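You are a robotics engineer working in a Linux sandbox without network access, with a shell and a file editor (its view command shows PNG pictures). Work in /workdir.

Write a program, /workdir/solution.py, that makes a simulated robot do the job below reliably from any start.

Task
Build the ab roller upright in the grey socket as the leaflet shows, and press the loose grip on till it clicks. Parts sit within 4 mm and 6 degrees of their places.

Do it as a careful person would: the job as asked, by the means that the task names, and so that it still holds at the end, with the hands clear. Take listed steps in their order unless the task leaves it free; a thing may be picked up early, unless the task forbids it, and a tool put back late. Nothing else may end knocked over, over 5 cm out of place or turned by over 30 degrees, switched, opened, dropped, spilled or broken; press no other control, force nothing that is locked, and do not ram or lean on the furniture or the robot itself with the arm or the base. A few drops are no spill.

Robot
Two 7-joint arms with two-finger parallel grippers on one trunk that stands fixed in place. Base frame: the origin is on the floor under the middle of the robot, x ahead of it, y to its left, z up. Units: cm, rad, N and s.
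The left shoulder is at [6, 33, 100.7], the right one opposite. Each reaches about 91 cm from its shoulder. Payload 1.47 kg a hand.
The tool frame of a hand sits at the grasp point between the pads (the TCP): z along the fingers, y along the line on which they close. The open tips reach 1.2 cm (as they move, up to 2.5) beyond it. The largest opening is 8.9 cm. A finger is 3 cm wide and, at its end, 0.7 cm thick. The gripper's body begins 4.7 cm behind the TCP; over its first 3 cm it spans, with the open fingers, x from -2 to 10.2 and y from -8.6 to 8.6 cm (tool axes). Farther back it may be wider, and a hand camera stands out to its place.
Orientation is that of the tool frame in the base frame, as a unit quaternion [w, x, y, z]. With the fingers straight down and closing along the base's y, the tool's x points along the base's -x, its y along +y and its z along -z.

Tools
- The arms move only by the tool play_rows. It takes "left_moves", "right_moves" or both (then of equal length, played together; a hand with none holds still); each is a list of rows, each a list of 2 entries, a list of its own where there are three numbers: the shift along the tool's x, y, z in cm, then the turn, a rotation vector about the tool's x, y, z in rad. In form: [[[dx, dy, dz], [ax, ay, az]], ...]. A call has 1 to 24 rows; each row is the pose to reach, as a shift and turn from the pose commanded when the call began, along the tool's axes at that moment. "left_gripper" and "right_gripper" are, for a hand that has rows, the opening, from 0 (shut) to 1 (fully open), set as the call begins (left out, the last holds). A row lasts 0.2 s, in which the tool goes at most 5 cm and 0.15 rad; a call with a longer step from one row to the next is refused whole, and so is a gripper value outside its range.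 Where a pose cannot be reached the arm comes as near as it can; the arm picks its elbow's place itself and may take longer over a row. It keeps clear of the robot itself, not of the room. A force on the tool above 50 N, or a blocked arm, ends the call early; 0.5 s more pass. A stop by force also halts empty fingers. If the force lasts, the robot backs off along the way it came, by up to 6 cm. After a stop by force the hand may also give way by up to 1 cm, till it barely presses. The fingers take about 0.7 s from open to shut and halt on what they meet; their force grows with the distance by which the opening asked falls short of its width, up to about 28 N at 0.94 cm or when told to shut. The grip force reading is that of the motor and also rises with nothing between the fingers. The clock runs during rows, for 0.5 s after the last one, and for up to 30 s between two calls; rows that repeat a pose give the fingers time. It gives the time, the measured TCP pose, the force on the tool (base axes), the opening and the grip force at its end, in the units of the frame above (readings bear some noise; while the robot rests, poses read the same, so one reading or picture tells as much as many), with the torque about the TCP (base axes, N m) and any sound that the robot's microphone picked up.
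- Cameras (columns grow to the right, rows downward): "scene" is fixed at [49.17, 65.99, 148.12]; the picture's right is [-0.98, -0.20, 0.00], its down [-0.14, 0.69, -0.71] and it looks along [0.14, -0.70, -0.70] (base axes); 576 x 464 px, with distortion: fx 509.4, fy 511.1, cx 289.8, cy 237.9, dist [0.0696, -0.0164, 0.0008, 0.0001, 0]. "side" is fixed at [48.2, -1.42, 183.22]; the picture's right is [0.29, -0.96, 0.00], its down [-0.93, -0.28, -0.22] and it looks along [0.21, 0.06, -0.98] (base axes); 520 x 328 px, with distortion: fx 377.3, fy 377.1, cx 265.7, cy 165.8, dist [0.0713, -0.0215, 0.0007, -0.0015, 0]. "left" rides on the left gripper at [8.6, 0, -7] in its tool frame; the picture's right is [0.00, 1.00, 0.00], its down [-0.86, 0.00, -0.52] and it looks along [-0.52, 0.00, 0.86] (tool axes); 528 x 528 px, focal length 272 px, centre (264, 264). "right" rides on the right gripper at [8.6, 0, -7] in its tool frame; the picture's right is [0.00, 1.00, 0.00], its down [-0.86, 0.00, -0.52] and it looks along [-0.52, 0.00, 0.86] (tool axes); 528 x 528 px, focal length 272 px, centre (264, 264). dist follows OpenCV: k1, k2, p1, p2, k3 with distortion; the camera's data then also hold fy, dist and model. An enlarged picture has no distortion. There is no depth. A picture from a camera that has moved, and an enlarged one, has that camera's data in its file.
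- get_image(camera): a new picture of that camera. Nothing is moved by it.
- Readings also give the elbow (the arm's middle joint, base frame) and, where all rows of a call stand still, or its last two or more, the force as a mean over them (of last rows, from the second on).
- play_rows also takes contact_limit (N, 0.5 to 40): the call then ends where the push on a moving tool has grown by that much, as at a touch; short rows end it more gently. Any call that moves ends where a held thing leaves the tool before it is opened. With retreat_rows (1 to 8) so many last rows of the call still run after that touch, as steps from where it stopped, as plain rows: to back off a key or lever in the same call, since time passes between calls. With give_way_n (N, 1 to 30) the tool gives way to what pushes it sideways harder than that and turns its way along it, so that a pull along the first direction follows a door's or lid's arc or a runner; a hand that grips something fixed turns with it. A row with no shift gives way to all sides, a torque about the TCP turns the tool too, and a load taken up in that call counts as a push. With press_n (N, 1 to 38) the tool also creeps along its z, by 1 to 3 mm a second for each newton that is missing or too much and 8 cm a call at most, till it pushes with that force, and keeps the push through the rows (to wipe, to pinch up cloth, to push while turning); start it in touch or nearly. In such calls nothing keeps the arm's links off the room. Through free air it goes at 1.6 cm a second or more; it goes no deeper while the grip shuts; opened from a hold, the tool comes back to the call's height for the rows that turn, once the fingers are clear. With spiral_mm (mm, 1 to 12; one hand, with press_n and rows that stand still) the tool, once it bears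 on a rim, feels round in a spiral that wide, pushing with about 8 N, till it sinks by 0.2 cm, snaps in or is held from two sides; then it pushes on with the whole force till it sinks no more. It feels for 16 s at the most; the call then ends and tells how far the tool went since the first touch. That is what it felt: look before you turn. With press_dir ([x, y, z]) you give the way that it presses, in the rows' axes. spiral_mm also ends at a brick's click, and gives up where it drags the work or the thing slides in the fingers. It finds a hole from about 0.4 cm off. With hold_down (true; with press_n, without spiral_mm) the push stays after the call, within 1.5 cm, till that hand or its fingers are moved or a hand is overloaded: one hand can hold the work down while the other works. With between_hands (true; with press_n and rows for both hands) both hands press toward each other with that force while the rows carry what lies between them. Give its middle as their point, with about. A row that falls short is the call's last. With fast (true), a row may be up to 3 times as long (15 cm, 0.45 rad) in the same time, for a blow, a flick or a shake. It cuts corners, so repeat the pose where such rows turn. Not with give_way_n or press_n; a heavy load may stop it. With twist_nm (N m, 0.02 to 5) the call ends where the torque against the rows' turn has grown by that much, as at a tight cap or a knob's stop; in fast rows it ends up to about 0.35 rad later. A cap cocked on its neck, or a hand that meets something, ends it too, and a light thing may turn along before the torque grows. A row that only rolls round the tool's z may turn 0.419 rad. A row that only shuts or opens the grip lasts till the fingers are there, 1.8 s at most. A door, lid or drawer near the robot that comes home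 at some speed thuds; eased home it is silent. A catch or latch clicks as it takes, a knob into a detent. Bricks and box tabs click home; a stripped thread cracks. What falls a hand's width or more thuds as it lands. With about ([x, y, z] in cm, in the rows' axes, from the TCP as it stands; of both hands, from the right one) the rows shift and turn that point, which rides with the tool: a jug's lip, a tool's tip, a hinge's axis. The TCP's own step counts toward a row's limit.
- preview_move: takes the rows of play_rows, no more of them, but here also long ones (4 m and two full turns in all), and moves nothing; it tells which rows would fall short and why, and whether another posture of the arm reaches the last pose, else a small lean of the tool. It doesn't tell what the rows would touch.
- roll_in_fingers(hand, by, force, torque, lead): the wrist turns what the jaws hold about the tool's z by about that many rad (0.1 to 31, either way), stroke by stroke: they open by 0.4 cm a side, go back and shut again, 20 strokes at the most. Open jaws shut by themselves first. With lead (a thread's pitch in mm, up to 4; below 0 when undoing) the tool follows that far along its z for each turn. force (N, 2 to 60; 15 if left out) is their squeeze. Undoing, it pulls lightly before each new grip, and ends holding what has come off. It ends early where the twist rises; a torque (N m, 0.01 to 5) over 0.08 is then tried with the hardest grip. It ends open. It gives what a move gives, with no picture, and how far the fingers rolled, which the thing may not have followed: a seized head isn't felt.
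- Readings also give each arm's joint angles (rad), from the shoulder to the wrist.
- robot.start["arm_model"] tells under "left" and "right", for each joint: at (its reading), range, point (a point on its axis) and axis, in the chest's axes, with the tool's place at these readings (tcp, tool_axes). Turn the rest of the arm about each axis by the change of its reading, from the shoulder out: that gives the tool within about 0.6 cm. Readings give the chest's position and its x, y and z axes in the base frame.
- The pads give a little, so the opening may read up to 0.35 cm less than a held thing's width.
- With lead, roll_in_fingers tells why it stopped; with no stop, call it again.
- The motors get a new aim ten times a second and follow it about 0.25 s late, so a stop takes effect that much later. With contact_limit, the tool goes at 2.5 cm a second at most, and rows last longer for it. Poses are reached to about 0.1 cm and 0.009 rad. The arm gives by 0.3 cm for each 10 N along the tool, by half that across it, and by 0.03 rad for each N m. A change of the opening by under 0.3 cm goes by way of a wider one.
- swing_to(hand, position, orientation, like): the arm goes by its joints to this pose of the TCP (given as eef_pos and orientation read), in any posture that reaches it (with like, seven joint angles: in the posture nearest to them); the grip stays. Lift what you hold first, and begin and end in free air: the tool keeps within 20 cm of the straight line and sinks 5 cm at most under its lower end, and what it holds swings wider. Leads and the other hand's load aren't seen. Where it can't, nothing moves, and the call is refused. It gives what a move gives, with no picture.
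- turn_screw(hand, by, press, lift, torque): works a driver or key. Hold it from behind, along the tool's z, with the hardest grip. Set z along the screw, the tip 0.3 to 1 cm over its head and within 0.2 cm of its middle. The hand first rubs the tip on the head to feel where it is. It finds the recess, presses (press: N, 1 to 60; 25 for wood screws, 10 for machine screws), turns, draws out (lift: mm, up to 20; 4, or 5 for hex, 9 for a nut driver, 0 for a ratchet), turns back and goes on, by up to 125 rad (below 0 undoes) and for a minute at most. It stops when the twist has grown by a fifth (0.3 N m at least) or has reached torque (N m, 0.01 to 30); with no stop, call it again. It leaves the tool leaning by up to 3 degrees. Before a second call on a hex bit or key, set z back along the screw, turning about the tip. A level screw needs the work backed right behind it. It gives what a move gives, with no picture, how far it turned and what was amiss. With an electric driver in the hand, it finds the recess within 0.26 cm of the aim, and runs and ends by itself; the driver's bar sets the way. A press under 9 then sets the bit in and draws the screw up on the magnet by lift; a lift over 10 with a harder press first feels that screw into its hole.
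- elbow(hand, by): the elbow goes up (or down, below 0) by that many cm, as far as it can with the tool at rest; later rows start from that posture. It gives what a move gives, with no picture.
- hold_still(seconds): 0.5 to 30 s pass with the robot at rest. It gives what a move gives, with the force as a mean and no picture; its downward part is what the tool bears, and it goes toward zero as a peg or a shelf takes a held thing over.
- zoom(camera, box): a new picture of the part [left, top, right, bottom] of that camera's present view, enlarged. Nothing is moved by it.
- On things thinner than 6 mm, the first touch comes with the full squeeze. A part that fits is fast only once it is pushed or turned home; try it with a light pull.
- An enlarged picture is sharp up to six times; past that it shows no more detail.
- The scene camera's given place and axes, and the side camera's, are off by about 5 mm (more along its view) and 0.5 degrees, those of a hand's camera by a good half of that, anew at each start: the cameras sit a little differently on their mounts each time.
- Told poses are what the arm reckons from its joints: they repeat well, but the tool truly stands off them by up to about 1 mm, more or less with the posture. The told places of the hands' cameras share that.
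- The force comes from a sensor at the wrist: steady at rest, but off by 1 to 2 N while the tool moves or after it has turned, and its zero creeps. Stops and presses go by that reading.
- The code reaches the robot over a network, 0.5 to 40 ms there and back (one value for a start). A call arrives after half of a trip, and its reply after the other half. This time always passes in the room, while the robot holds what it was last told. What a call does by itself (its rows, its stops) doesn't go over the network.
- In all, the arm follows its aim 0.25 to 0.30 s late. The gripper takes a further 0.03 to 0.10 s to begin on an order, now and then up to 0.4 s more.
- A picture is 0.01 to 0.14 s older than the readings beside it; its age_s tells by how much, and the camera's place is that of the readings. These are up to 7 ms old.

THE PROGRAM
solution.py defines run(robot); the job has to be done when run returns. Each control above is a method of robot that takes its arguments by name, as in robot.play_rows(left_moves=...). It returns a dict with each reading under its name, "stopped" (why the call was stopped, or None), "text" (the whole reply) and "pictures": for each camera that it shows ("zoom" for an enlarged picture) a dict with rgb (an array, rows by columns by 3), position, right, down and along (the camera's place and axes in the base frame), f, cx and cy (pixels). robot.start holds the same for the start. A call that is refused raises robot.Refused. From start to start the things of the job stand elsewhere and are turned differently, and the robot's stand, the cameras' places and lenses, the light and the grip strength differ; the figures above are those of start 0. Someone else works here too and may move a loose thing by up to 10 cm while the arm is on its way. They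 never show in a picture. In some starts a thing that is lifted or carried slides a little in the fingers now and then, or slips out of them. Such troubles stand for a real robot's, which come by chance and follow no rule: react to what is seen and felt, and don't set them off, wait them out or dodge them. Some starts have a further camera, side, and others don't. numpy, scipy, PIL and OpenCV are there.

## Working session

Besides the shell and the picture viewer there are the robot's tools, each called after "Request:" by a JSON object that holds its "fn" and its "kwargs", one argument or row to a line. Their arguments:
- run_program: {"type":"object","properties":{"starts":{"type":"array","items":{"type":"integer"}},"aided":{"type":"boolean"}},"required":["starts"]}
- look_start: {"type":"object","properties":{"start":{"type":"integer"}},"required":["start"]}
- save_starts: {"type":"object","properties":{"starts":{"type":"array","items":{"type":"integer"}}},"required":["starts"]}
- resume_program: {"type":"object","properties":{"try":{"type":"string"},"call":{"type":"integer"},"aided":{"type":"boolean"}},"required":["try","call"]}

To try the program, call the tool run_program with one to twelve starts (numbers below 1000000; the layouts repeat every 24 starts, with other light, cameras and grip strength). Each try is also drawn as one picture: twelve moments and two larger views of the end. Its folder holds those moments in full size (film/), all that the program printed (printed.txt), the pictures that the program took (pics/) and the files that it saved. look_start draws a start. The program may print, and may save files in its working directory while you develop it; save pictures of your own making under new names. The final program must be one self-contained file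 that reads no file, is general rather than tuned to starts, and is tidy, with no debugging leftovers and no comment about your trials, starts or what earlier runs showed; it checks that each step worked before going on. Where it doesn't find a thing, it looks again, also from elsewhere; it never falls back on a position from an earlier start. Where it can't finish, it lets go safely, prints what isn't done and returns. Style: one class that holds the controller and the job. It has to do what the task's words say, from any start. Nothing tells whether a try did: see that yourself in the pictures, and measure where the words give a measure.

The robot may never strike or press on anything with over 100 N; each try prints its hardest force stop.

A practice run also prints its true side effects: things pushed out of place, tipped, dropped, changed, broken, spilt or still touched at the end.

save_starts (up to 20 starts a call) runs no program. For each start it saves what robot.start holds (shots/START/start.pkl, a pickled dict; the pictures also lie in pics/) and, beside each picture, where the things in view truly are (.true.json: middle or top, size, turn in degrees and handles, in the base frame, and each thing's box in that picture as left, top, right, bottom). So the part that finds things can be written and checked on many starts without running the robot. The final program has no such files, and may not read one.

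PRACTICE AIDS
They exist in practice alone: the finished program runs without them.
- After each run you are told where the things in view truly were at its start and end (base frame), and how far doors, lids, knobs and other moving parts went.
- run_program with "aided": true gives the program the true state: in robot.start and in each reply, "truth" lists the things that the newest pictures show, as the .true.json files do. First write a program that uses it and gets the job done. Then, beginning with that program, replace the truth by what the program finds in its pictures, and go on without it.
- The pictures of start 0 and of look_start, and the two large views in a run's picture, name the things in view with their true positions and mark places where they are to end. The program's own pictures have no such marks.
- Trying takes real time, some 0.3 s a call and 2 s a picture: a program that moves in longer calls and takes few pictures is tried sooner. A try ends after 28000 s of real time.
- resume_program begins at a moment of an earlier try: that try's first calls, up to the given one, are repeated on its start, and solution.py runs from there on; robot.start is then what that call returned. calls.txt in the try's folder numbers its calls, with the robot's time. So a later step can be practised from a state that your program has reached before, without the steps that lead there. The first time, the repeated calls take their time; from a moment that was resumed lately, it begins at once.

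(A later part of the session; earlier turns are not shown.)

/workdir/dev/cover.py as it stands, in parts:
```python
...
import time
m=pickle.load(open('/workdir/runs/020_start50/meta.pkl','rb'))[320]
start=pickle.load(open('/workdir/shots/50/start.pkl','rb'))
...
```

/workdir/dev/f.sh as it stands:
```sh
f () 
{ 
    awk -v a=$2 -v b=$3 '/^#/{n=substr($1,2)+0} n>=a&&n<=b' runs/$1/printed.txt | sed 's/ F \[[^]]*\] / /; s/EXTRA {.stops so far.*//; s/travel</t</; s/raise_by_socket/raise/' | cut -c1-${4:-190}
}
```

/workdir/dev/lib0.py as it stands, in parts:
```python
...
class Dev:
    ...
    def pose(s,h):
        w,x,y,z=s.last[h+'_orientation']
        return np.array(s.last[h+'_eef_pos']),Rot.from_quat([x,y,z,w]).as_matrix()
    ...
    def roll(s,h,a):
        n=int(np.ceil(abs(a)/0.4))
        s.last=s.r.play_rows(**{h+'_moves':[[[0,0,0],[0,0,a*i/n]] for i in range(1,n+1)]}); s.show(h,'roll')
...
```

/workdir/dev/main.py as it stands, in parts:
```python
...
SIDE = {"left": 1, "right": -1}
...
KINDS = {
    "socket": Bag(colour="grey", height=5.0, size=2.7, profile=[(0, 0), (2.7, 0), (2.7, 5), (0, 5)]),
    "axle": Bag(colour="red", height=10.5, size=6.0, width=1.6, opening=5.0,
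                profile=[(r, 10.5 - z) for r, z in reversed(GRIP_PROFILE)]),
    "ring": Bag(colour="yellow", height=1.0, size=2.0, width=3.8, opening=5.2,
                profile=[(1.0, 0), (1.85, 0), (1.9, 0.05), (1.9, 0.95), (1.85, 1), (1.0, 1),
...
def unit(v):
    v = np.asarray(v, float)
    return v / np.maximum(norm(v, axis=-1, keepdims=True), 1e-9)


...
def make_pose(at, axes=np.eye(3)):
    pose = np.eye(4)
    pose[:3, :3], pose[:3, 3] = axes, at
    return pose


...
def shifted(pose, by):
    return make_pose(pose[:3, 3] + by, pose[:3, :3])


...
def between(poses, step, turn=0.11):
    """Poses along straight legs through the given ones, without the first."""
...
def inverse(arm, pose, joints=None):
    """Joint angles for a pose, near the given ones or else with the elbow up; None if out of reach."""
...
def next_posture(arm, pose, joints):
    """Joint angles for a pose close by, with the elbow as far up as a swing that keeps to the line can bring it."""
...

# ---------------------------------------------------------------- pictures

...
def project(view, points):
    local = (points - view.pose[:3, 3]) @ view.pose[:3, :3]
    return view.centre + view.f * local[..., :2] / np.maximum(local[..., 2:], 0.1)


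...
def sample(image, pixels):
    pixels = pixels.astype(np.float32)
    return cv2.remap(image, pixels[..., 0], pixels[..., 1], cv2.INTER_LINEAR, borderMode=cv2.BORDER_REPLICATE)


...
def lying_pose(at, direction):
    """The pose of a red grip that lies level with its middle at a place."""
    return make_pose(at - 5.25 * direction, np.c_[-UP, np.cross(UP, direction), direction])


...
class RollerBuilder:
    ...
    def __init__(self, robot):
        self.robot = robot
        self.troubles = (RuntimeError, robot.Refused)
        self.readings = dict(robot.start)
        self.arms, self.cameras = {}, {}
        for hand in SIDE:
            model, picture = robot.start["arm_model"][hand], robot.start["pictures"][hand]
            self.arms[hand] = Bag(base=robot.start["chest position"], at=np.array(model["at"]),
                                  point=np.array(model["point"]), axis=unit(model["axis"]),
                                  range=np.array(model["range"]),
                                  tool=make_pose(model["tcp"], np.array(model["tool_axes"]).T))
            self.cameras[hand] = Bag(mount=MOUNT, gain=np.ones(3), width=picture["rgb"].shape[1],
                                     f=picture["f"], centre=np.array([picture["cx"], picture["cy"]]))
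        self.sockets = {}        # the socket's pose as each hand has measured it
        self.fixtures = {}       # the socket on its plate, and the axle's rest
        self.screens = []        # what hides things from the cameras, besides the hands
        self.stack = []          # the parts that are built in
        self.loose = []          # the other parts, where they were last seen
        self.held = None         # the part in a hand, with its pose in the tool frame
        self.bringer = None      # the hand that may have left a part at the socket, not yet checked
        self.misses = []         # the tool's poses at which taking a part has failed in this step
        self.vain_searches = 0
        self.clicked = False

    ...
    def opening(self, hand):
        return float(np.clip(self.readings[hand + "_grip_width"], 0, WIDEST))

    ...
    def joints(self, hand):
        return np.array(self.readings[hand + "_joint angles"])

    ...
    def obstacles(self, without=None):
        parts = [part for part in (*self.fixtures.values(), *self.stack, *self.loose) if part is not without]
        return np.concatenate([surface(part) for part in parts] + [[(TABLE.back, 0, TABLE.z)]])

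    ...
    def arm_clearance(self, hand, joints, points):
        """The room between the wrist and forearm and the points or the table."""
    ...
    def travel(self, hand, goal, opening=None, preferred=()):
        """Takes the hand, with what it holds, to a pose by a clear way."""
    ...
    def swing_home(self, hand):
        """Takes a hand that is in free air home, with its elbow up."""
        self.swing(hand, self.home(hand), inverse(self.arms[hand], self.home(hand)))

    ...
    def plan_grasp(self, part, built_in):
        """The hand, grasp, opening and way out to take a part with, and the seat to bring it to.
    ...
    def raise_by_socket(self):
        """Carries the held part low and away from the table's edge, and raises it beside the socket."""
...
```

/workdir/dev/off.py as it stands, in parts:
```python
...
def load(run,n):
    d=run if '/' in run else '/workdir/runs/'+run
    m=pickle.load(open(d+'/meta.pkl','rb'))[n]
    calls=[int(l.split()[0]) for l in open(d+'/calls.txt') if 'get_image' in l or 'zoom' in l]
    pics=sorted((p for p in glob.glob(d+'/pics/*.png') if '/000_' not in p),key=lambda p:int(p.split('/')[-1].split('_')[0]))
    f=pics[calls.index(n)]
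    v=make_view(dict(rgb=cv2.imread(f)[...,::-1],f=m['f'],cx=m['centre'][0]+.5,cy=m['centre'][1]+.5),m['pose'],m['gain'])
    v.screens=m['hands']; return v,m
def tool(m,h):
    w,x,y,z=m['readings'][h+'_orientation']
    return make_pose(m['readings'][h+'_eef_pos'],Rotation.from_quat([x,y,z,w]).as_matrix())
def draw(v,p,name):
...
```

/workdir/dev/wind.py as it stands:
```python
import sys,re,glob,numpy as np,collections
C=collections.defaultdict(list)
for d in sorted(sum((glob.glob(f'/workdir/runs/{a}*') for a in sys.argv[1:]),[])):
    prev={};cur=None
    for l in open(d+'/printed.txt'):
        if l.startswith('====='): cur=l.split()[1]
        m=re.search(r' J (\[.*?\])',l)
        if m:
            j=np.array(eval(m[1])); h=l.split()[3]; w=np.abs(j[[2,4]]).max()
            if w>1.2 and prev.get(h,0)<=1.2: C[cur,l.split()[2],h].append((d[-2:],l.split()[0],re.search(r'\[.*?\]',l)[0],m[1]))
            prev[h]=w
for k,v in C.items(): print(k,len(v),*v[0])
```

Request:
{"fn": "run_program", "kwargs": {
  "starts": [63,64,65,66],
  "aided": true
}}

```text
start 63: the program ran to its end; ended at 1035 s after 683 calls; force stops 0; side effects: none; picture: runs/023_start63/film.png
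truly, at the start (base frame, cm): roller axle middle [54.9, 19.4, 77.5], turned -1.0 degrees; spacer ring middle [53.2, -22.1, 74.5], turned -48.0 degrees; roller wheel middle [73.5, 13.3, 75.5], turned -173.0 degrees; roller wheel middle [74.2, -24.0, 75.5], turned -45.0 degrees; spacer ring middle [53.3, -31.5, 74.5], turned -38.0 degrees; roller grip middle [68.2, -40.7, 79.2], turned -55.0 degrees; axle rest middle [55.0, 21.4, 75.7], turned -91.0 degrees
truly, at the end (base frame, cm): roller axle middle [71.1, -6.0, 88.5], turned -22.0 degrees; spacer ring middle [71.0, -6.0, 86.5], turned 104.0 degrees; roller wheel middle [71.1, -6.0, 91.5], turned -162.0 degrees; roller wheel middle [71.0, -6.0, 88.5], turned -18.0 degrees; spacer ring middle [71.1, -6.0, 93.5], turned -25.0 degrees; roller grip middle [71.1, -6.0, 99.3], turned -173.0 degrees; axle rest middle [55.0, 21.4, 75.7], turned -91.0 degrees
                                                                                                                                                                                                                                                                                                                                                                                                                                                                                                                                                                                                                                                                                                                                                                                                                                                                                                                                                                                                                                                                                                                                                                                                                                                                                                                                                                                                                                                                                                                            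                                                                                                                                                                                                                                                                                                                                                                                                                                                                                                                                                                                                                                                                                                                                                                                                                                                                                                                                                                                                                                                                    end

start 64: the program ran to its end; ended at 778 s after 561 calls; force stops 0; side effects: none; picture: runs/023_start64/film.png
truly, at the start (base frame, cm): roller axle middle [55.4, 14.9, 77.5], turned 5.0 degrees; spacer ring middle [55.1, -14.5, 74.5], turned -24.0 degrees; roller wheel middle [72.0, 15.2, 75.5], turned -169.0 degrees; roller wheel middle [77.5, -25.1, 75.5], turned -19.0 degrees; spacer ring middle [61.7, -19.6, 74.5], turned -5.0 degrees; roller grip middle [55.7, -39.2, 79.2], turned -101.0 degrees; axle rest middle [55.3, 17.0, 75.7], turned -85.0 degrees
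truly, at the end (base frame, cm): roller axle middle [71.0, -6.0, 88.5], turned -27.0 degrees; spacer ring middle [71.0, -6.0, 86.5], turned -57.0 degrees; roller wheel middle [71.0, -6.0, 91.5], turned -160.0 degrees; roller wheel middle [71.0, -6.1, 88.5], turned -18.0 degrees; spacer ring middle [71.0, -6.0, 93.5], turned 15.0 degrees; roller grip middle [91.1, -27.7, 75.8], turned 68.0 degrees; axle rest middle [55.2, 17.0, 75.7], turned -85.0 degrees
                                                                                                                                                                                                                                                                                                                                                                                                                                                                                                                                                                                                                                                                                                                                                                                                                                                                                                                                                                                                                                                                                                                                                                                                                                                                                                                                                                                                                                                                                                                                                                                                                                                                                                                                                                                                                                                                                                                                                                                                                  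                                                                                                                                                                                                                                                                                                                                                                                                                                                                                                                                                                              end

start 65: the program ran to its end; ended at 1354 s after 835 calls; force stops 0; side effects: none; picture: runs/023_start65/film.png
truly, at the start (base frame, cm): roller axle middle [57.3, 17.9, 77.5], turned 5.0 degrees; spacer ring middle [55.9, -23.1, 74.5], turned -34.0 degrees; roller wheel middle [73.2, 22.6, 75.5], turned -159.0 degrees; roller wheel middle [76.4, -30.0, 75.5], turned -29.0 degrees; spacer ring middle [53.0, -32.3, 74.5], turned -45.0 degrees; roller grip middle [60.4, -38.3, 79.2], turned -120.0 degrees; axle rest middle [57.2, 19.9, 75.7], turned -85.0 degrees
truly, at the end (base frame, cm): roller axle middle [71.0, -6.0, 88.5], turned -26.0 degrees; spacer ring middle [71.0, -6.0, 86.5], turned -12.0 degrees; roller wheel middle [71.0, -6.0, 91.5], turned -162.0 degrees; roller wheel middle [71.0, -6.1, 88.5], turned -18.0 degrees; spacer ring middle [71.0, -6.0, 93.5], turned -16.0 degrees; roller grip middle [76.1, -27.4, 75.8], turned -151.0 degrees; axle rest middle [57.2, 19.9, 75.7], turned -85.0 degrees
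                                                                                                                                                                                                                                                                                                                                                                                                                                                                                                                                                                                                                                                                                                                                                                                                                                                                                                                                                                                                                                                                                                                                                                                                                                                                                                                                                                                                                                                                                                                                                                                                                                                                                                                                                                                                                                                                                                                                                                                                                                                                                                                                                                                                                                                                                                                                                                                                                                                                                                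                                                                                                end

start 66: the program ran to its end; ended at 820 s after 578 calls; force stops 0; side effects: none; picture: runs/023_start66/film.png
truly, at the start (base frame, cm): roller axle middle [56.4, 22.3, 77.5], turned -9.0 degrees; spacer ring middle [53.5, -22.0, 74.5], turned -52.0 degrees; roller wheel middle [76.7, 25.6, 75.5], turned -163.0 degrees; roller wheel middle [73.7, -27.1, 75.5], turned -22.0 degrees; spacer ring middle [56.2, -29.8, 74.5], turned -40.0 degrees; roller grip middle [69.2, -44.7, 79.2], turned -116.0 degrees; axle rest middle [56.8, 24.3, 75.7], turned -99.0 degrees
truly, at the end (base frame, cm): roller axle middle [71.0, -6.0, 88.5], turned -27.0 degrees; spacer ring middle [71.0, -6.0, 86.5], turned -53.0 degrees; roller wheel middle [71.0, -5.9, 91.5], turned -163.0 degrees; roller wheel middle [71.1, -6.0, 88.5], turned -18.0 degrees; spacer ring middle [71.0, -6.0, 93.5], turned 129.0 degrees; roller grip middle [71.0, -6.0, 99.3], turned 142.0 degrees; axle rest middle [56.5, 24.3, 75.7], turned -99.0 degrees
                                                                                                                                                                                                                                                                                                                                                                                                                                                                                                                                                                                                                                                                                                                                                                                                                                                                                                                                                                                                                                                                                                                                                                                                                                                                           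                                                                                                                                                                                                                                                                                                                                                                                                                                                                                                                                                                                                                                                                                                                                                                                                                                                                                                                                                                                                                                                                                                                                                                                                                                                                                                                     end
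```

```bash
cd /workdir; python dev/sum.py 023; python dev/wind.py 023 | cut -c1-200; grep -h "^cpu" runs/023*/printed.txt
```

```text
023_start63 | !! FAULT ring at [ 63.1 -15.1 101.2] | #180 wheel SLIP at [73.24, -30.86, 92.48] | !! FAULT ring at [ 69.6 -18.  104.9] | !! FAULT grip at [ 68.2 -41.   85.6] | #384 grip SLIP at [59.31, -39.8, 94.25] | #408 grip SLIP at [65.63, -28.35, 112.36] | !! makeshift right cost 7.1 lean -2.00 out [0. 0. 1.] at [ 82.5 -27.8  79.2] | #428 grip slid [-0.2  0.   0.6] tilt 83 in travel<put_down | #429 grip put_down STOP in row 16 (right) | !! FAULT grip at [ 69.  -18.6 104.9] | !! FAULT grip at [ 71.   -8.  105.1] | T:right hand did not arrive (stopped in row 1: injected). | Done
      max|j3,j5,j7| [2.6 2.2 3. ] unwinds 12 [('-0.0', '[0]'), ('-0.0', '[0, 0]'), ('0.0', '[0, 0]')]
023_start64 | #75 axle thread STOP in row 11 (left) | T:ring is no longer where it was. | !! FAULT ring at [ 66.5 -17.1  84.8] | !! FAULT ring at [ 68.9 -23.   99.4] | !! FAULT grip at [ 68.9 -22.8  87.7] | !! FAULT grip at [ 68.3 -24.4 102.3] | !! FAULT grip at [ 67.2 -22.1  89.1] | !! measure the grip cannot be made out | !! measure the grip cannot be made out | Trouble: no loose grip is to be seen where a hand can take it. | Trouble: no loose grip is to be seen where a hand can take it. | Not done: grip not built in.
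      max|j3,j5,j7| [0.3 1.2 1.6] unwinds 5 [('-0.0', '[0]'), ('1.0', '[0, 2]')]
023_start65 | #76 axle thread STOP in row 10 (left) | !! FAULT ring at [ 70.  -14.5 104.9] | !! FAULT ring at [ 68.8 -22.9  85.1] | !! FAULT grip at [ 60.3 -38.4  85.6] | !! FAULT grip at [ 61.2 -31.7  89.8] | !! FAULT grip at [ 71.2 -18.6 105.2] | T:right hand has no clear way. | #473 grip put_down STOP in row 23 (right) | T:right hand has no clear way. | #508 grip put_down STOP in row 23 (right) | Not done: grip not built in.
      max|j3,j5,j7| [0.4 0.7 2.9] unwinds 3 [('0.5', '[0]'), ('0.0', '[0, 0]')]
023_start66 | #80 axle thread STOP in row 12 (left) | !! FAULT ring at [ 64.4 -16.1  96. ] | !! FAULT ring at [ 70.8  -6.9 105. ] | !! FAULT grip at [ 68.7 -23.  102.1] | #374 grip take STOP in row 16 (right) | T:fingers met something above the grip. | !! FAULT grip at [ 47.6 -21.4  93.7] | T:right hand has no clear way. | !! FAULT grip at [ 69.4 -17.5 105. ] | Done
      max|j3,j5,j7| [2.9 1.1 3. ] unwinds 11 [('0.5', '[0]'), ('-0.0', '[0, 0]'), ('0.0', '[0, 0]')]
('grip', 'travel<raise_by_socket<bring', 'r') 1 63 #461 [46.24, -36.06, 95.12] [1.4, 0.6, -2.0, 2.4, -2.0, -1.0, 0.4]
('grip', 'let_go<free_hand', 'r') 1 63 #484 [67.94, -18.81, 117.2] [2.6, 0.0, -2.4, 2.1, -0.1, -0.1, 0.2]
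('grip', 'swing<travel<raise_by_socket', 'r') 1 66 #529 [63.43, -20.86, 96.11] [-1.0, 0.3, 1.3, 2.3, 0.7, 0.0, -2.5]
('grip', 'travel<bring', 'r') 1 66 #553 [69.51, -6.52, 112.82] [-2.6, -0.2, 2.9, 2.0, -0.4, -0.2, 0.4]
cpu 152.8
cpu 72.9
cpu 316.0
cpu 93.3
```

```bash
cd /workdir; . dev/f.sh; f 023_start65 458 475 150 | grep -v "swing<t<aim"; echo; f 023_start63 452 470 150| grep -v "swing<t<aim"; echo; f 023_start66 512 554 150| grep -v "swing<t<aim"; ls runs/023_start64/film | tail -4
```

```text
#459 611.1 t<aim_camera<measure r [65.91, -28.35, 85.78] J [0.1, 0.4, 0.0, 2.3, 0.0, -0.3, -0.0] w 8.87 0.2   
   fit measure grip pic 460 [ 76.49 -27.53  75.69] z [ 30.32 -48.43  -4.25] yaw 122 sup 0.93 err [-0.01 -0.03 -0.11] tilt 94 yaw -150.0
   measured grip [ 76.49 -27.53  75.69] z [ 30.32 -48.43  -4.25] yaw 122 sup 0.93 err [-0.01 -0.03 -0.11] tilt 94 yaw -150.0
   plan right cost 2.7 lean 1.60 out [0. 0. 1.] at [ 76.5 -27.5  75.7]
#461 613.9 set_fingers<t<take r [65.93, -28.34, 85.78] J [0.1, 0.4, 0.0, 2.3, 0.0, -0.3, -0.0] w 6.0 0.0   
#462 615.1 swing<t<take r [67.69, -28.28, 85.09] J [0.3, 0.4, -0.2, 2.2, -0.1, -0.1, 0.3] w 6.0 0.1   
#463 616.1 swing<t<take r [69.46, -28.19, 84.45] J [0.2, 0.5, -0.1, 2.0, -0.2, 0.2, 0.6] w 6.0 0.0   
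#464 617.2 swing<t<take r [71.26, -28.07, 83.73] J [0.1, 0.6, -0.1, 1.8, -0.2, 0.4, 0.7] w 6.0 0.1   
#465 618.2 swing<t<take r [73.12, -27.91, 83.09] J [0.1, 0.7, -0.0, 1.5, -0.1, 0.7, 0.8] w 6.0 0.1   
#466 619.3 swing<t<take r [74.93, -27.89, 82.43] J [0.1, 0.8, -0.0, 1.2, 0.0, 1.0, 0.9] w 6.0 0.1   
#467 620.6 swing<t<take r [76.67, -27.76, 81.78] J [0.1, 1.1, -0.0, 0.7, 0.1, 1.3, 1.0] w 6.0 0.0   
   fit take grip pic 468 [ 76.43 -27.5   75.69] z [ 30.02 -48.62  -4.25] yaw 121 sup 1.00 err [-0.07 -0.   -0.11] tilt 94 yaw -150.0
#469 623.6 take r [76.54, -27.82, 76.7] J [0.1, 1.2, -0.0, 0.8, 0.1, 1.2, 1.1] w 6.0 0.2   
#470 625.4 set_fingers<take r [76.56, -27.82, 76.73] J [0.1, 1.2, -0.0, 0.8, 0.1, 1.2, 1.1] w 2.96 27.8   
#471 627.4 take r [76.57, -27.78, 81.82] J [0.1, 1.1, -0.0, 0.8, 0.1, 1.3, 1.1] w 2.96 27.9 IN [-0.3  0.   0.9] tilt 93  
Trouble: the right hand has no clear way.
===== grip 5
#472 648.0 t<put_down<free_hand r [76.5, -27.83, 80.67] J [0.1, 1.1, -0.0, 0.7, 0.1, 1.3, 1.1] w 2.96 27.6 IN [-0.3 -0.1  0.9] tilt 94  
#473 653.2 put_down<free_hand r [76.58, -27.82, 76.71] J [0.1, 1.2, -0.0, 0.7, 0.1, 1.2, 1.1] w 2.96 27.6 IN [-0.3 -0.   0.9] tilt 94 STOP in row 23 (
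#474 655.0 set_fingers<let_go<put_down r [76.58, -27.82, 76.71] J [0.1, 1.2, -0.0, 0.7, 0.1, 1.2, 1.1] w 5.97 0.1 IN [-0.3 -0.1  0.9] tilt 94  
#475 657.1 let_go<put_down<free_hand r [76.58, -27.73, 82.72] J [0.1, 1.1, -0.1, 0.7, 0.1, 1.4, 1.1] w 5.97 0.1   

#452 678.9 swing<t<take r [48.26, -42.43, 84.16] J [0.3, -0.1, -0.5, 2.8, 0.1, -0.1, -3.0] w 5.95 0.0   
#453 680.4 swing<t<take r [48.7, -43.69, 82.13] J [-0.1, 0.1, -0.2, 2.7, -0.4, -0.2, -2.8] w 5.95 0.1   
#454 681.5 swing<t<take r [48.67, -43.67, 82.1] J [-0.2, 0.1, -0.2, 2.7, -0.5, -0.2, -2.8] w 5.95 0.1   
#455 682.5 swing<unwind<travel r [48.67, -43.66, 82.1] J [-0.2, 0.1, -0.2, 2.7, -0.5, -0.2, -2.8] w 5.95 0.0   
   fit take grip pic 456 [ 49.99 -43.94  75.5 ] z [-55.77  12.04  -5.33] yaw -12 sup 1.00 err [ 0.09 -0.14 -0.1 ] tilt 95 yaw 97.0
#457 685.6 take r [48.87, -43.71, 77.12] J [0.0, 0.3, -0.4, 2.7, -0.4, -0.4, -2.8] w 5.95 0.0   
#458 687.4 set_fingers<take r [48.87, -43.71, 77.11] J [0.0, 0.3, -0.4, 2.7, -0.4, -0.4, -2.8] w 2.88 28.4   
#459 689.3 take r [48.74, -43.69, 82.24] J [-0.2, 0.1, -0.2, 2.7, -0.6, -0.2, -2.7] w 2.88 28.3 IN [-0.1  0.1  1.7] tilt 95  
#460 695.2 swing<unwind<travel r [48.74, -43.69, 82.24] J [-0.2, 0.1, -0.2, 2.7, -0.7, -0.2, -2.7] w 2.88 28.2 IN [-0.1  0.1  1.7] tilt 95  
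#461 699.7 t<raise<bring r [46.24, -36.06, 95.12] J [1.4, 0.6, -2.0, 2.4, -2.0, -1.0, 0.4] w 2.88 27.9 IN [-0.1 -0.   1.8] tilt 64  
#462 703.1 t<raise<bring r [43.98, -29.05, 106.94] J [1.6, 1.0, -2.3, 2.3, -1.9, -1.3, 2.0] w 2.88 28.0 IN [-0.2 -0.1  1.8] tilt 28  
#463 704.2 swing<t<raise r [49.82, -27.65, 108.05] J [1.6, 0.8, -2.2, 2.2, -1.8, -1.1, 2.0] w 2.88 28.2 IN [-0.2 -0.   1.9] tilt 21  
#464 705.3 swing<t<raise r [55.66, -26.28, 109.12] J [1.6, 0.7, -2.1, 2.1, -1.7, -0.9, 2.0] w 2.88 27.9 IN [-0.2 -0.1  1.7] tilt 14  
#465 706.3 swing<t<raise r [61.39, -24.96, 110.17] J [1.6, 0.5, -2.0, 2.1, -1.7, -0.6, 1.8] w 2.88 27.9 IN [-0.2 -0.1  1.8] tilt 7  
#466 707.7 swing<t<raise r [67.22, -23.51, 111.29] J [1.4, 0.3, -1.6, 2.1, -1.2, -0.4, 1.3] w 2.88 27.8 IN [-0.4 -0.1  1.7] tilt 2  
#467 709.0 swing<unwind<travel r [67.22, -23.46, 111.26] J [1.6, 0.1, -1.6, 2.2, -0.8, -0.3, 0.8] w 2.88 28.0 IN [-0.4 -0.1  1.7] tilt 2  
#468 710.1 swing<unwind<travel r [67.25, -23.49, 111.32] J [1.7, 0.1, -1.7, 2.2, -0.6, -0.3, 0.6] w 2.88 28.0 IN [-0.5 -0.1  1.7] tilt 2  
#469 711.2 swing<t<raise r [67.2, -23.56, 111.23] J [1.8, 0.1, -1.7, 2.3, -0.4, -0.3, 0.4] w 2.88 27.8 IN [-0.5 -0.1  1.8] tilt 2  

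#512 723.9 swing<t<take r [56.22, -19.63, 83.84] J [-0.3, 0.2, 0.5, 2.5, -0.2, -0.1, -1.5] w 6.01 0.1   
#513 725.1 swing<t<take r [56.85, -19.45, 83.6] J [-0.2, 0.2, 0.4, 2.5, -0.0, -0.1, -1.9] w 6.01 0.1   
#514 726.1 swing<t<take r [57.47, -19.22, 83.28] J [0.0, 0.2, 0.2, 2.4, 0.0, -0.0, -2.1] w 6.01 0.0   
#515 727.0 swing<t<take r [58.06, -19.08, 83.04] J [0.1, 0.3, 0.1, 2.4, -0.1, -0.0, -2.2] w 6.01 0.1   
#516 727.9 swing<t<take r [58.59, -18.94, 82.71] J [0.2, 0.3, 0.0, 2.4, -0.2, 0.0, -2.4] w 6.01 0.1   
#517 728.8 swing<t<take r [59.24, -18.71, 82.4] J [0.3, 0.3, -0.1, 2.3, -0.3, 0.0, -2.5] w 6.01 0.1   
#518 730.1 swing<t<take r [59.89, -18.56, 82.18] J [0.1, 0.3, 0.1, 2.3, -0.8, 0.1, -2.3] w 6.01 0.1   
   fit take grip pic 519 [ 62.36 -18.35  75.71] z [-56.87  -5.69  -4.08] yaw 6 sup 1.00 err [ 0.06  0.05 -0.09] tilt 94 yaw -86.0
#520 733.4 take r [59.85, -18.63, 76.93] J [0.3, 0.5, -0.2, 2.2, -1.0, -0.1, -2.1] w 6.01 0.1   
#521 735.1 set_fingers<take r [59.82, -18.61, 76.93] J [0.3, 0.5, -0.2, 2.2, -1.0, -0.1, -2.1] w 3.0 27.9   
#522 736.9 take r [59.88, -18.61, 81.9] J [0.1, 0.3, 0.1, 2.3, -0.8, 0.1, -2.3] w 3.0 27.9 IN [-1.6 -0.   2.1] tilt 94  
#523 741.1 swing<unwind<travel r [59.87, -18.61, 81.82] J [-0.1, 0.4, 0.3, 2.2, -1.1, 0.2, -2.1] w 3.0 27.1 IN [-1.6 -0.   2.1] tilt 94  
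#524 742.7 swing<t<raise r [60.44, -19.04, 84.21] J [-0.1, 0.3, 0.3, 2.3, -0.5, 0.1, -2.4] w 3.0 27.9 IN [-1.7  0.   2.1] tilt 93  
#525 744.4 swing<t<raise r [61.09, -19.36, 86.63] J [0.0, 0.2, 0.2, 2.3, 0.3, 0.1, -2.8] w 3.0 27.5 IN [-1.6  0.   2.2] tilt 90  
#526 745.5 swing<t<raise r [61.59, -19.73, 88.92] J [-0.0, 0.2, 0.3, 2.3, 0.6, 0.1, -3.0] w 3.0 27.3 IN [-1.6  0.1  2.2] tilt 86  
#527 746.5 swing<t<raise r [62.28, -20.04, 91.36] J [-0.1, 0.2, 0.4, 2.2, 0.9, 0.2, -3.0] w 3.0 27.3 IN [-1.6  0.   2.1] tilt 80  
#528 748.0 swing<t<raise r [62.78, -20.41, 93.67] J [-0.7, 0.2, 1.0, 2.3, 0.8, 0.1, -2.8] w 3.0 27.9 IN [-1.6 -0.   2.1] tilt 74  
#529 749.1 swing<t<raise r [63.43, -20.86, 96.11] J [-1.0, 0.3, 1.3, 2.3, 0.7, 0.0, -2.5] w 3.0 28.0 IN [-1.7  0.   2.2] tilt 66  
#530 750.6 swing<t<raise r [63.96, -21.19, 98.41] J [-1.2, 0.4, 1.5, 2.3, 0.2, -0.1, -1.9] w 3.0 28.1 IN [-1.6  0.   2.1] tilt 57  
#531 751.9 swing<t<raise r [64.59, -21.51, 100.82] J [-1.3, 0.4, 1.5, 2.3, -0.1, -0.1, -1.4] w 3.0 27.7 IN [-1.7 -0.   2.2] tilt 49  
#532 753.3 swing<t<raise r [65.16, -21.89, 103.16] J [-1.3, 0.4, 1.5, 2.3, -0.0, -0.2, -1.2] w 3.0 27.7 IN [-1.6  0.1  2.1] tilt 39  
#533 755.2 swing<t<raise r [65.72, -22.27, 105.59] J [-1.3, 0.3, 1.3, 2.3, -0.6, -0.3, -0.3] w 3.0 28.0 IN [-1.6 -0.   2.1] tilt 30  
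#534 756.4 swing<t<raise r [66.33, -22.63, 107.92] J [-1.0, 0.1, 1.0, 2.2, -0.8, -0.3, 0.2] w 3.0 27.5 IN [-1.6 -0.   2.1] tilt 20  
#535 757.8 swing<t<raise r [66.92, -22.97, 110.41] J [-1.0, 0.0, 1.0, 2.2, -0.6, -0.3, 0.3] w 3.0 28.1 IN [-1.6  0.   2.2] tilt 10  
#536 759.2 swing<t<raise r [67.44, -23.38, 112.71] J [-0.9, -0.1, 1.0, 2.2, -0.2, -0.2, 0.2] w 3.0 28.2 IN [-1.6  0.   2.1] tilt 1  
#537 760.6 swing<unwind<travel r [67.45, -23.37, 112.71] J [-0.9, -0.0, 1.0, 2.2, -0.2, -0.2, 0.2] w 3.0 28.0 IN [-1.6  0.   2.2] tilt 1  
#538 761.9 swing<t<raise r [67.48, -23.34, 112.72] J [-0.9, -0.0, 1.0, 2.2, -0.2, -0.2, 0.2] w 3.0 27.2 IN [-1.6  0.   2.2] tilt 0  
#539 763.3 swing<unwind<travel r [67.52, -23.38, 112.73] J [-0.9, -0.0, 1.0, 2.2, -0.2, -0.2, 0.2] w 3.0 27.9 IN [-1.6 -0.   2.1] tilt 0  
#546 771.3 swing<unwind<travel l [57.11, -6.62, 117.49] J [0.4, 0.0, 0.3, 2.1, 0.0, -0.3, -0.0] w 8.84 0.0 IN [-1.7  0.   2.1] tilt 0  
   fit see_held grip pic 547 [ 68.96 -23.15 110.22] z [-0.18 -0.01 57.3 ] yaw 8 sup 1.00 err [ 0.16  0.05 -0.08] tilt 0 yaw 129.0
#548 772.6 swing<unwind<travel l [57.12, -6.62, 117.49] J [0.4, 0.0, 0.3, 2.1, 0.0, -0.3, -0.0] w 8.84 0.0 IN [-1.7  0.   2.1] tilt 0  
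#552 777.9 swing<unwind<travel r [67.57, -23.3, 112.72] J [-0.9, -0.0, 1.1, 2.2, -0.2, -0.2, 0.2] w 3.0 27.4 IN [-1.6 -0.   2.2] tilt 0  
#553 780.6 t<bring r [69.51, -6.52, 112.82] J [-2.6, -0.2, 2.9, 2.0, -0.4, -0.2, 0.4] w 3.0 27.9 IN [-1.7  0.1  2.2] tilt 0  
   fit see_held grip pic 554 [ 70.85  -5.96 110.34] z [ 0.06 -0.05 57.3 ] yaw 22 sup 0.98 err [ 0.05  0.14 -0.06] tilt 0 yaw 143.0
08_472s.png
09_618s.png
10_689s.png
11_778s.png
```

View /workdir/start0/pics/000_side.png

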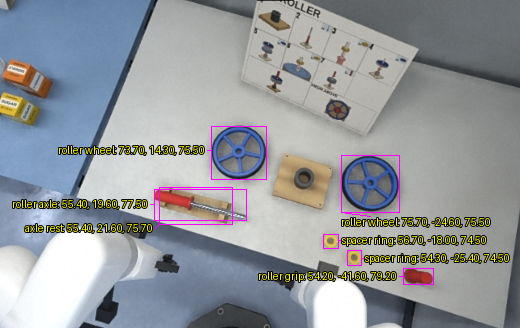

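```bash
cd /workdir; export PYTHONPATH=dev:$PYTHONPATH; cat > dev/sim.py <<'E'
"""kinematic stand-in for the robot: exercises planning only"""
from off import *
class Kin(RollerBuilder):
    log=False
    def put(s,h,pose,j):
        s.readings[h+'_eef_pos']=pose[:3,3]; s.readings[h+'_orientation']=np.roll(Rotation.from_matrix(pose[:3,:3]).as_quat(),1); s.readings[h+'_joint angles']=j
        s.worst=np.maximum(getattr(s,'worst',0),np.abs(j))
        if s.log: print(h[0],pose[:3,3],j)
    def swing(s,h,pose,j): s.put(h,pose,j)
    def move(s,h,*poses,**k):
        j=s.joints(h)
        for p in between([s.tool(h),*poses],3):
            n=inverse(s.arms[h],p,j)
            if n is None: return 'short'
            j=n
        s.put(h,p,j)
    def set_fingers(s,h,o): s.readings[h+'_grip_width']=o
def builder(run='020_start50',n=320,shot=50,stack=5):
    m=pickle.load(open(f'/workdir/runs/{run}/meta.pkl','rb'))[n]
    b=Kin(Bag(start=pickle.load(open(f'/workdir/shots/{shot}/start.pkl','rb')),Refused=KeyError))
    b.stack=m['stack'][:stack]; b.fixtures=m['fixtures']; b.sockets=m['sockets']
    for h in SIDE: b.swing_home(h)
    return b
def pick(b,p):
    b.loose=[p]; plan=b.plan_grasp(p,False); h=plan.hand; pose=p.pose@plan.grasp
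    b.stage='approach'; b.travel(h,shifted(pose,5*plan.out),plan.opening)
    b.set_fingers(h,KINDS[p.kind].width)
    b.held=Bag(kind=p.kind,hand=h,pose=inv(plan.grasp),seat=plan.seat,origin=p.pose); b.loose=[]
    return plan
E
cat > /tmp/a.py <<'E'
from sim import *
b=builder(); b.log=True
p=Bag(kind='grip',pose=lying_pose(np.array([76.49,-27.53,75.75]),unit([30.32,-48.43,0])),support=1)
plan=pick(b,p); h='right'; print(plan.cost,plan.grasp)
fw=b.find_way
def spy(hand,goal,w,pref):
    arm=b.arms[hand]; print('goal',goal[:3,3],inverse(arm,goal))
    for way in pref[:2]+[[goal]]:
        j=b.joints(hand); print('way')
        for q in between([b.tool(hand),*way],7,.25):
            n=next_posture(arm,q,j); print(q[:3,3],n,inverse(arm,q),n is not None and b.arm_clearance(hand,n,b.obstacles()))
            if n is None: break
            j=n
    return fw(hand,goal,w,pref)
b.find_way=spy
b.raise_by_socket()
E
python -B /tmp/a.py 2>&1 | tail -42 | cut -c1-170
```

```text
[ 72.4  -24.79  81.85] [ 0.13  0.84 -0.01  1.24 -0.02  1.05  1.09] [ 0.13  0.84 -0.01  1.24 -0.02  1.05  1.09] 9.05066225307066
[ 72.14 -24.62  85.61] [ 0.18  0.64 -0.03  1.52 -0.15  0.79  1.1 ] [ 0.18  0.64 -0.03  1.52 -0.15  0.79  1.1 ] 10.551111060568864
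[ 71.88 -24.46  89.36] [ 0.23  0.49 -0.07  1.73 -0.33  0.56  1.16] [ 0.23  0.49 -0.07  1.73 -0.33  0.56  1.16] 12.557461213864581
[ 71.62 -24.3   93.12] [ 0.26  0.38 -0.12  1.88 -0.62  0.36  1.32] [ 0.26  0.38 -0.12  1.88 -0.62  0.36  1.32] 14.522308655213475
[ 71.36 -24.14  96.87] [ 0.24  0.29 -0.14  1.95 -1.13  0.22  1.66] [ 0.24  0.29 -0.14  1.95 -1.13  0.22  1.66] 16.929066752534528
[ 71.1  -23.98 100.63] [ 0.37  0.24 -0.3   1.92 -1.77  0.14  2.19] [ 1.09  0.45 -0.87  2.1   0.67 -0.24  0.09] 18.86893284266847
[ 70.84 -23.82 104.38] [ 0.46  0.19 -0.35  1.91 -2.43  0.21  2.73] [ 0.39  0.3  -0.06  2.14  0.66 -0.6  -0.24] 20.520667157080958
[ 70.58 -23.65 108.14] [ 0.12  0.1   0.04  1.99 -2.81  0.39  2.94] [ 0.26  0.29 -0.02  2.2   0.3  -0.8  -0.08] 21.919200227163156
[ 70.32 -23.49 111.89] None [ 0.16  0.32 -0.    2.19  0.04 -0.98 -0.02] False
way
[ 77.4  -28.99  81.85] [ 0.07  1.11 -0.01  0.76 -0.02  1.26  1.08] [ 0.07  1.11 -0.01  0.76 -0.02  1.26  1.08] 11.912255824449442
[ 72.4  -24.79  81.85] [ 0.13  0.84 -0.01  1.24 -0.02  1.05  1.09] [ 0.13  0.84 -0.01  1.24 -0.02  1.05  1.09] 9.05066225307066
[ 72.14 -24.62  85.61] [ 0.18  0.64 -0.03  1.52 -0.15  0.79  1.1 ] [ 0.18  0.64 -0.03  1.52 -0.15  0.79  1.1 ] 10.551111060568864
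[ 71.88 -24.46  89.36] [ 0.23  0.49 -0.07  1.73 -0.33  0.56  1.16] [ 0.23  0.49 -0.07  1.73 -0.33  0.56  1.16] 12.557461213864581
[ 71.62 -24.3   93.12] [ 0.26  0.38 -0.12  1.88 -0.62  0.36  1.32] [ 0.26  0.38 -0.12  1.88 -0.62  0.36  1.32] 14.522308655213475
[ 71.36 -24.14  96.87] [ 0.24  0.29 -0.14  1.95 -1.13  0.22  1.66] [ 0.24  0.29 -0.14  1.95 -1.13  0.22  1.66] 16.929066752534528
[ 71.1  -23.98 100.63] [ 0.37  0.24 -0.3   1.92 -1.77  0.14  2.19] [ 1.09  0.45 -0.87  2.1   0.67 -0.24  0.09] 18.86893284266847
[ 70.84 -23.82 104.38] [ 0.46  0.19 -0.35  1.91 -2.43  0.21  2.73] [ 0.39  0.3  -0.06  2.14  0.66 -0.6  -0.24] 20.520667157080958
[ 70.58 -23.65 108.14] [ 0.12  0.1   0.04  1.99 -2.81  0.39  2.94] [ 0.26  0.29 -0.02  2.2   0.3  -0.8  -0.08] 21.919200227163156
[ 70.32 -23.49 111.89] None [ 0.16  0.32 -0.    2.19  0.04 -0.98 -0.02] False
way
[ 76.52 -28.3   85.61] [ 0.12  0.79 -0.03  1.27 -0.13  0.88  1.07] [ 0.12  0.79 -0.03  1.27 -0.13  0.88  1.07] 12.723642409235314
[ 75.63 -27.61  89.36] [ 0.17  0.6  -0.07  1.57 -0.28  0.61  1.11] [ 0.17  0.6  -0.07  1.57 -0.28  0.61  1.11] 13.603660091220707
[ 74.75 -26.93  93.12] [ 0.22  0.46 -0.13  1.77 -0.54  0.37  1.25] [ 0.22  0.46 -0.13  1.77 -0.54  0.37  1.25] 14.932771099618254
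[ 73.86 -26.24  96.87] [ 0.26  0.36 -0.2   1.87 -1.02  0.2   1.58] [ 0.26  0.36 -0.2   1.87 -1.02  0.2   1.58] 16.711569023422477
[ 72.97 -25.55 100.63] [ 0.49  0.32 -0.48  1.85 -1.73  0.07  2.21] [ 0.98  0.47 -0.81  2.05  0.61 -0.23  0.14] 18.57404814875159
[ 72.09 -24.87 104.38] [ 0.63  0.25 -0.56  1.84 -2.5   0.16  2.87] [ 0.36  0.33 -0.06  2.1   0.64 -0.59 -0.22] 20.25239105444702
[ 71.2  -24.18 108.14] None [ 0.25  0.31 -0.02  2.18  0.29 -0.79 -0.07] False
Traceback (most recent call last):
  File "/tmp/a.py", line 16, in <module>
    b.raise_by_socket()
    ~~~~~~~~~~~~~~~~~^^
  File "/workdir/dev/main.py", line 1209, in raise_by_socket
    self.travel(hand, goal, preferred=ways)
    ~~~~~~~~~~~^^^^^^^^^^^^^^^^^^^^^^^^^^^^
  File "/workdir/dev/main.py", line 756, in travel
    way = self.find_way(hand, goal, opening or self.opening(hand), preferred)
  File "/tmp/a.py", line 14, in spy
    return fw(hand,goal,w,pref)
  File "/workdir/dev/main.py", line 752, in find_way
    raise RuntimeError(f"the {hand} hand has no clear way")
RuntimeError: the right hand has no clear way
```

```bash
cd /workdir; export PYTHONPATH=dev:$PYTHONPATH; cat > /tmp/a.py <<'E'
from off import *
ims=[]
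for n in (0,3,7,10,14,17,21,30,41,52,56,59):
    s=pickle.load(open(f'shots/{n}/start.pkl','rb')); 
    if 'side' not in s['pictures']: continue
    p=s['pictures']['side']
    pose=make_pose(p['position'],np.c_[p['right'],p['down'],p['along']])
    v=Bag(pose=pose,f=p['f'],centre=np.array([p['cx'],p['cy']]))
    X,Y=np.meshgrid(np.arange(120,70,-.25),np.arange(35,-45,-.25),indexing='ij')
    im=sample(p['rgb'],project(v,np.stack([X,Y,0*X+74],-1)))[...,::-1].copy()
    for x in (90,100): cv2.line(im,(0,(120-x)*4),(319,(120-x)*4),(0,0,255),1)
    for y in (10,-20): cv2.line(im,((35-y)*4,0),((35-y)*4,199),(0,0,255),1)
    cv2.putText(im,str(n),(3,15),0,.5,(0,255,255)); ims.append(im)
ims=ims[:6]; cv2.imwrite('/tmp/l.png',np.vstack([np.hstack(ims[:3]),np.hstack(ims[3:6])]))
E
python -B /tmp/a.py
```

```text
(no output)
```

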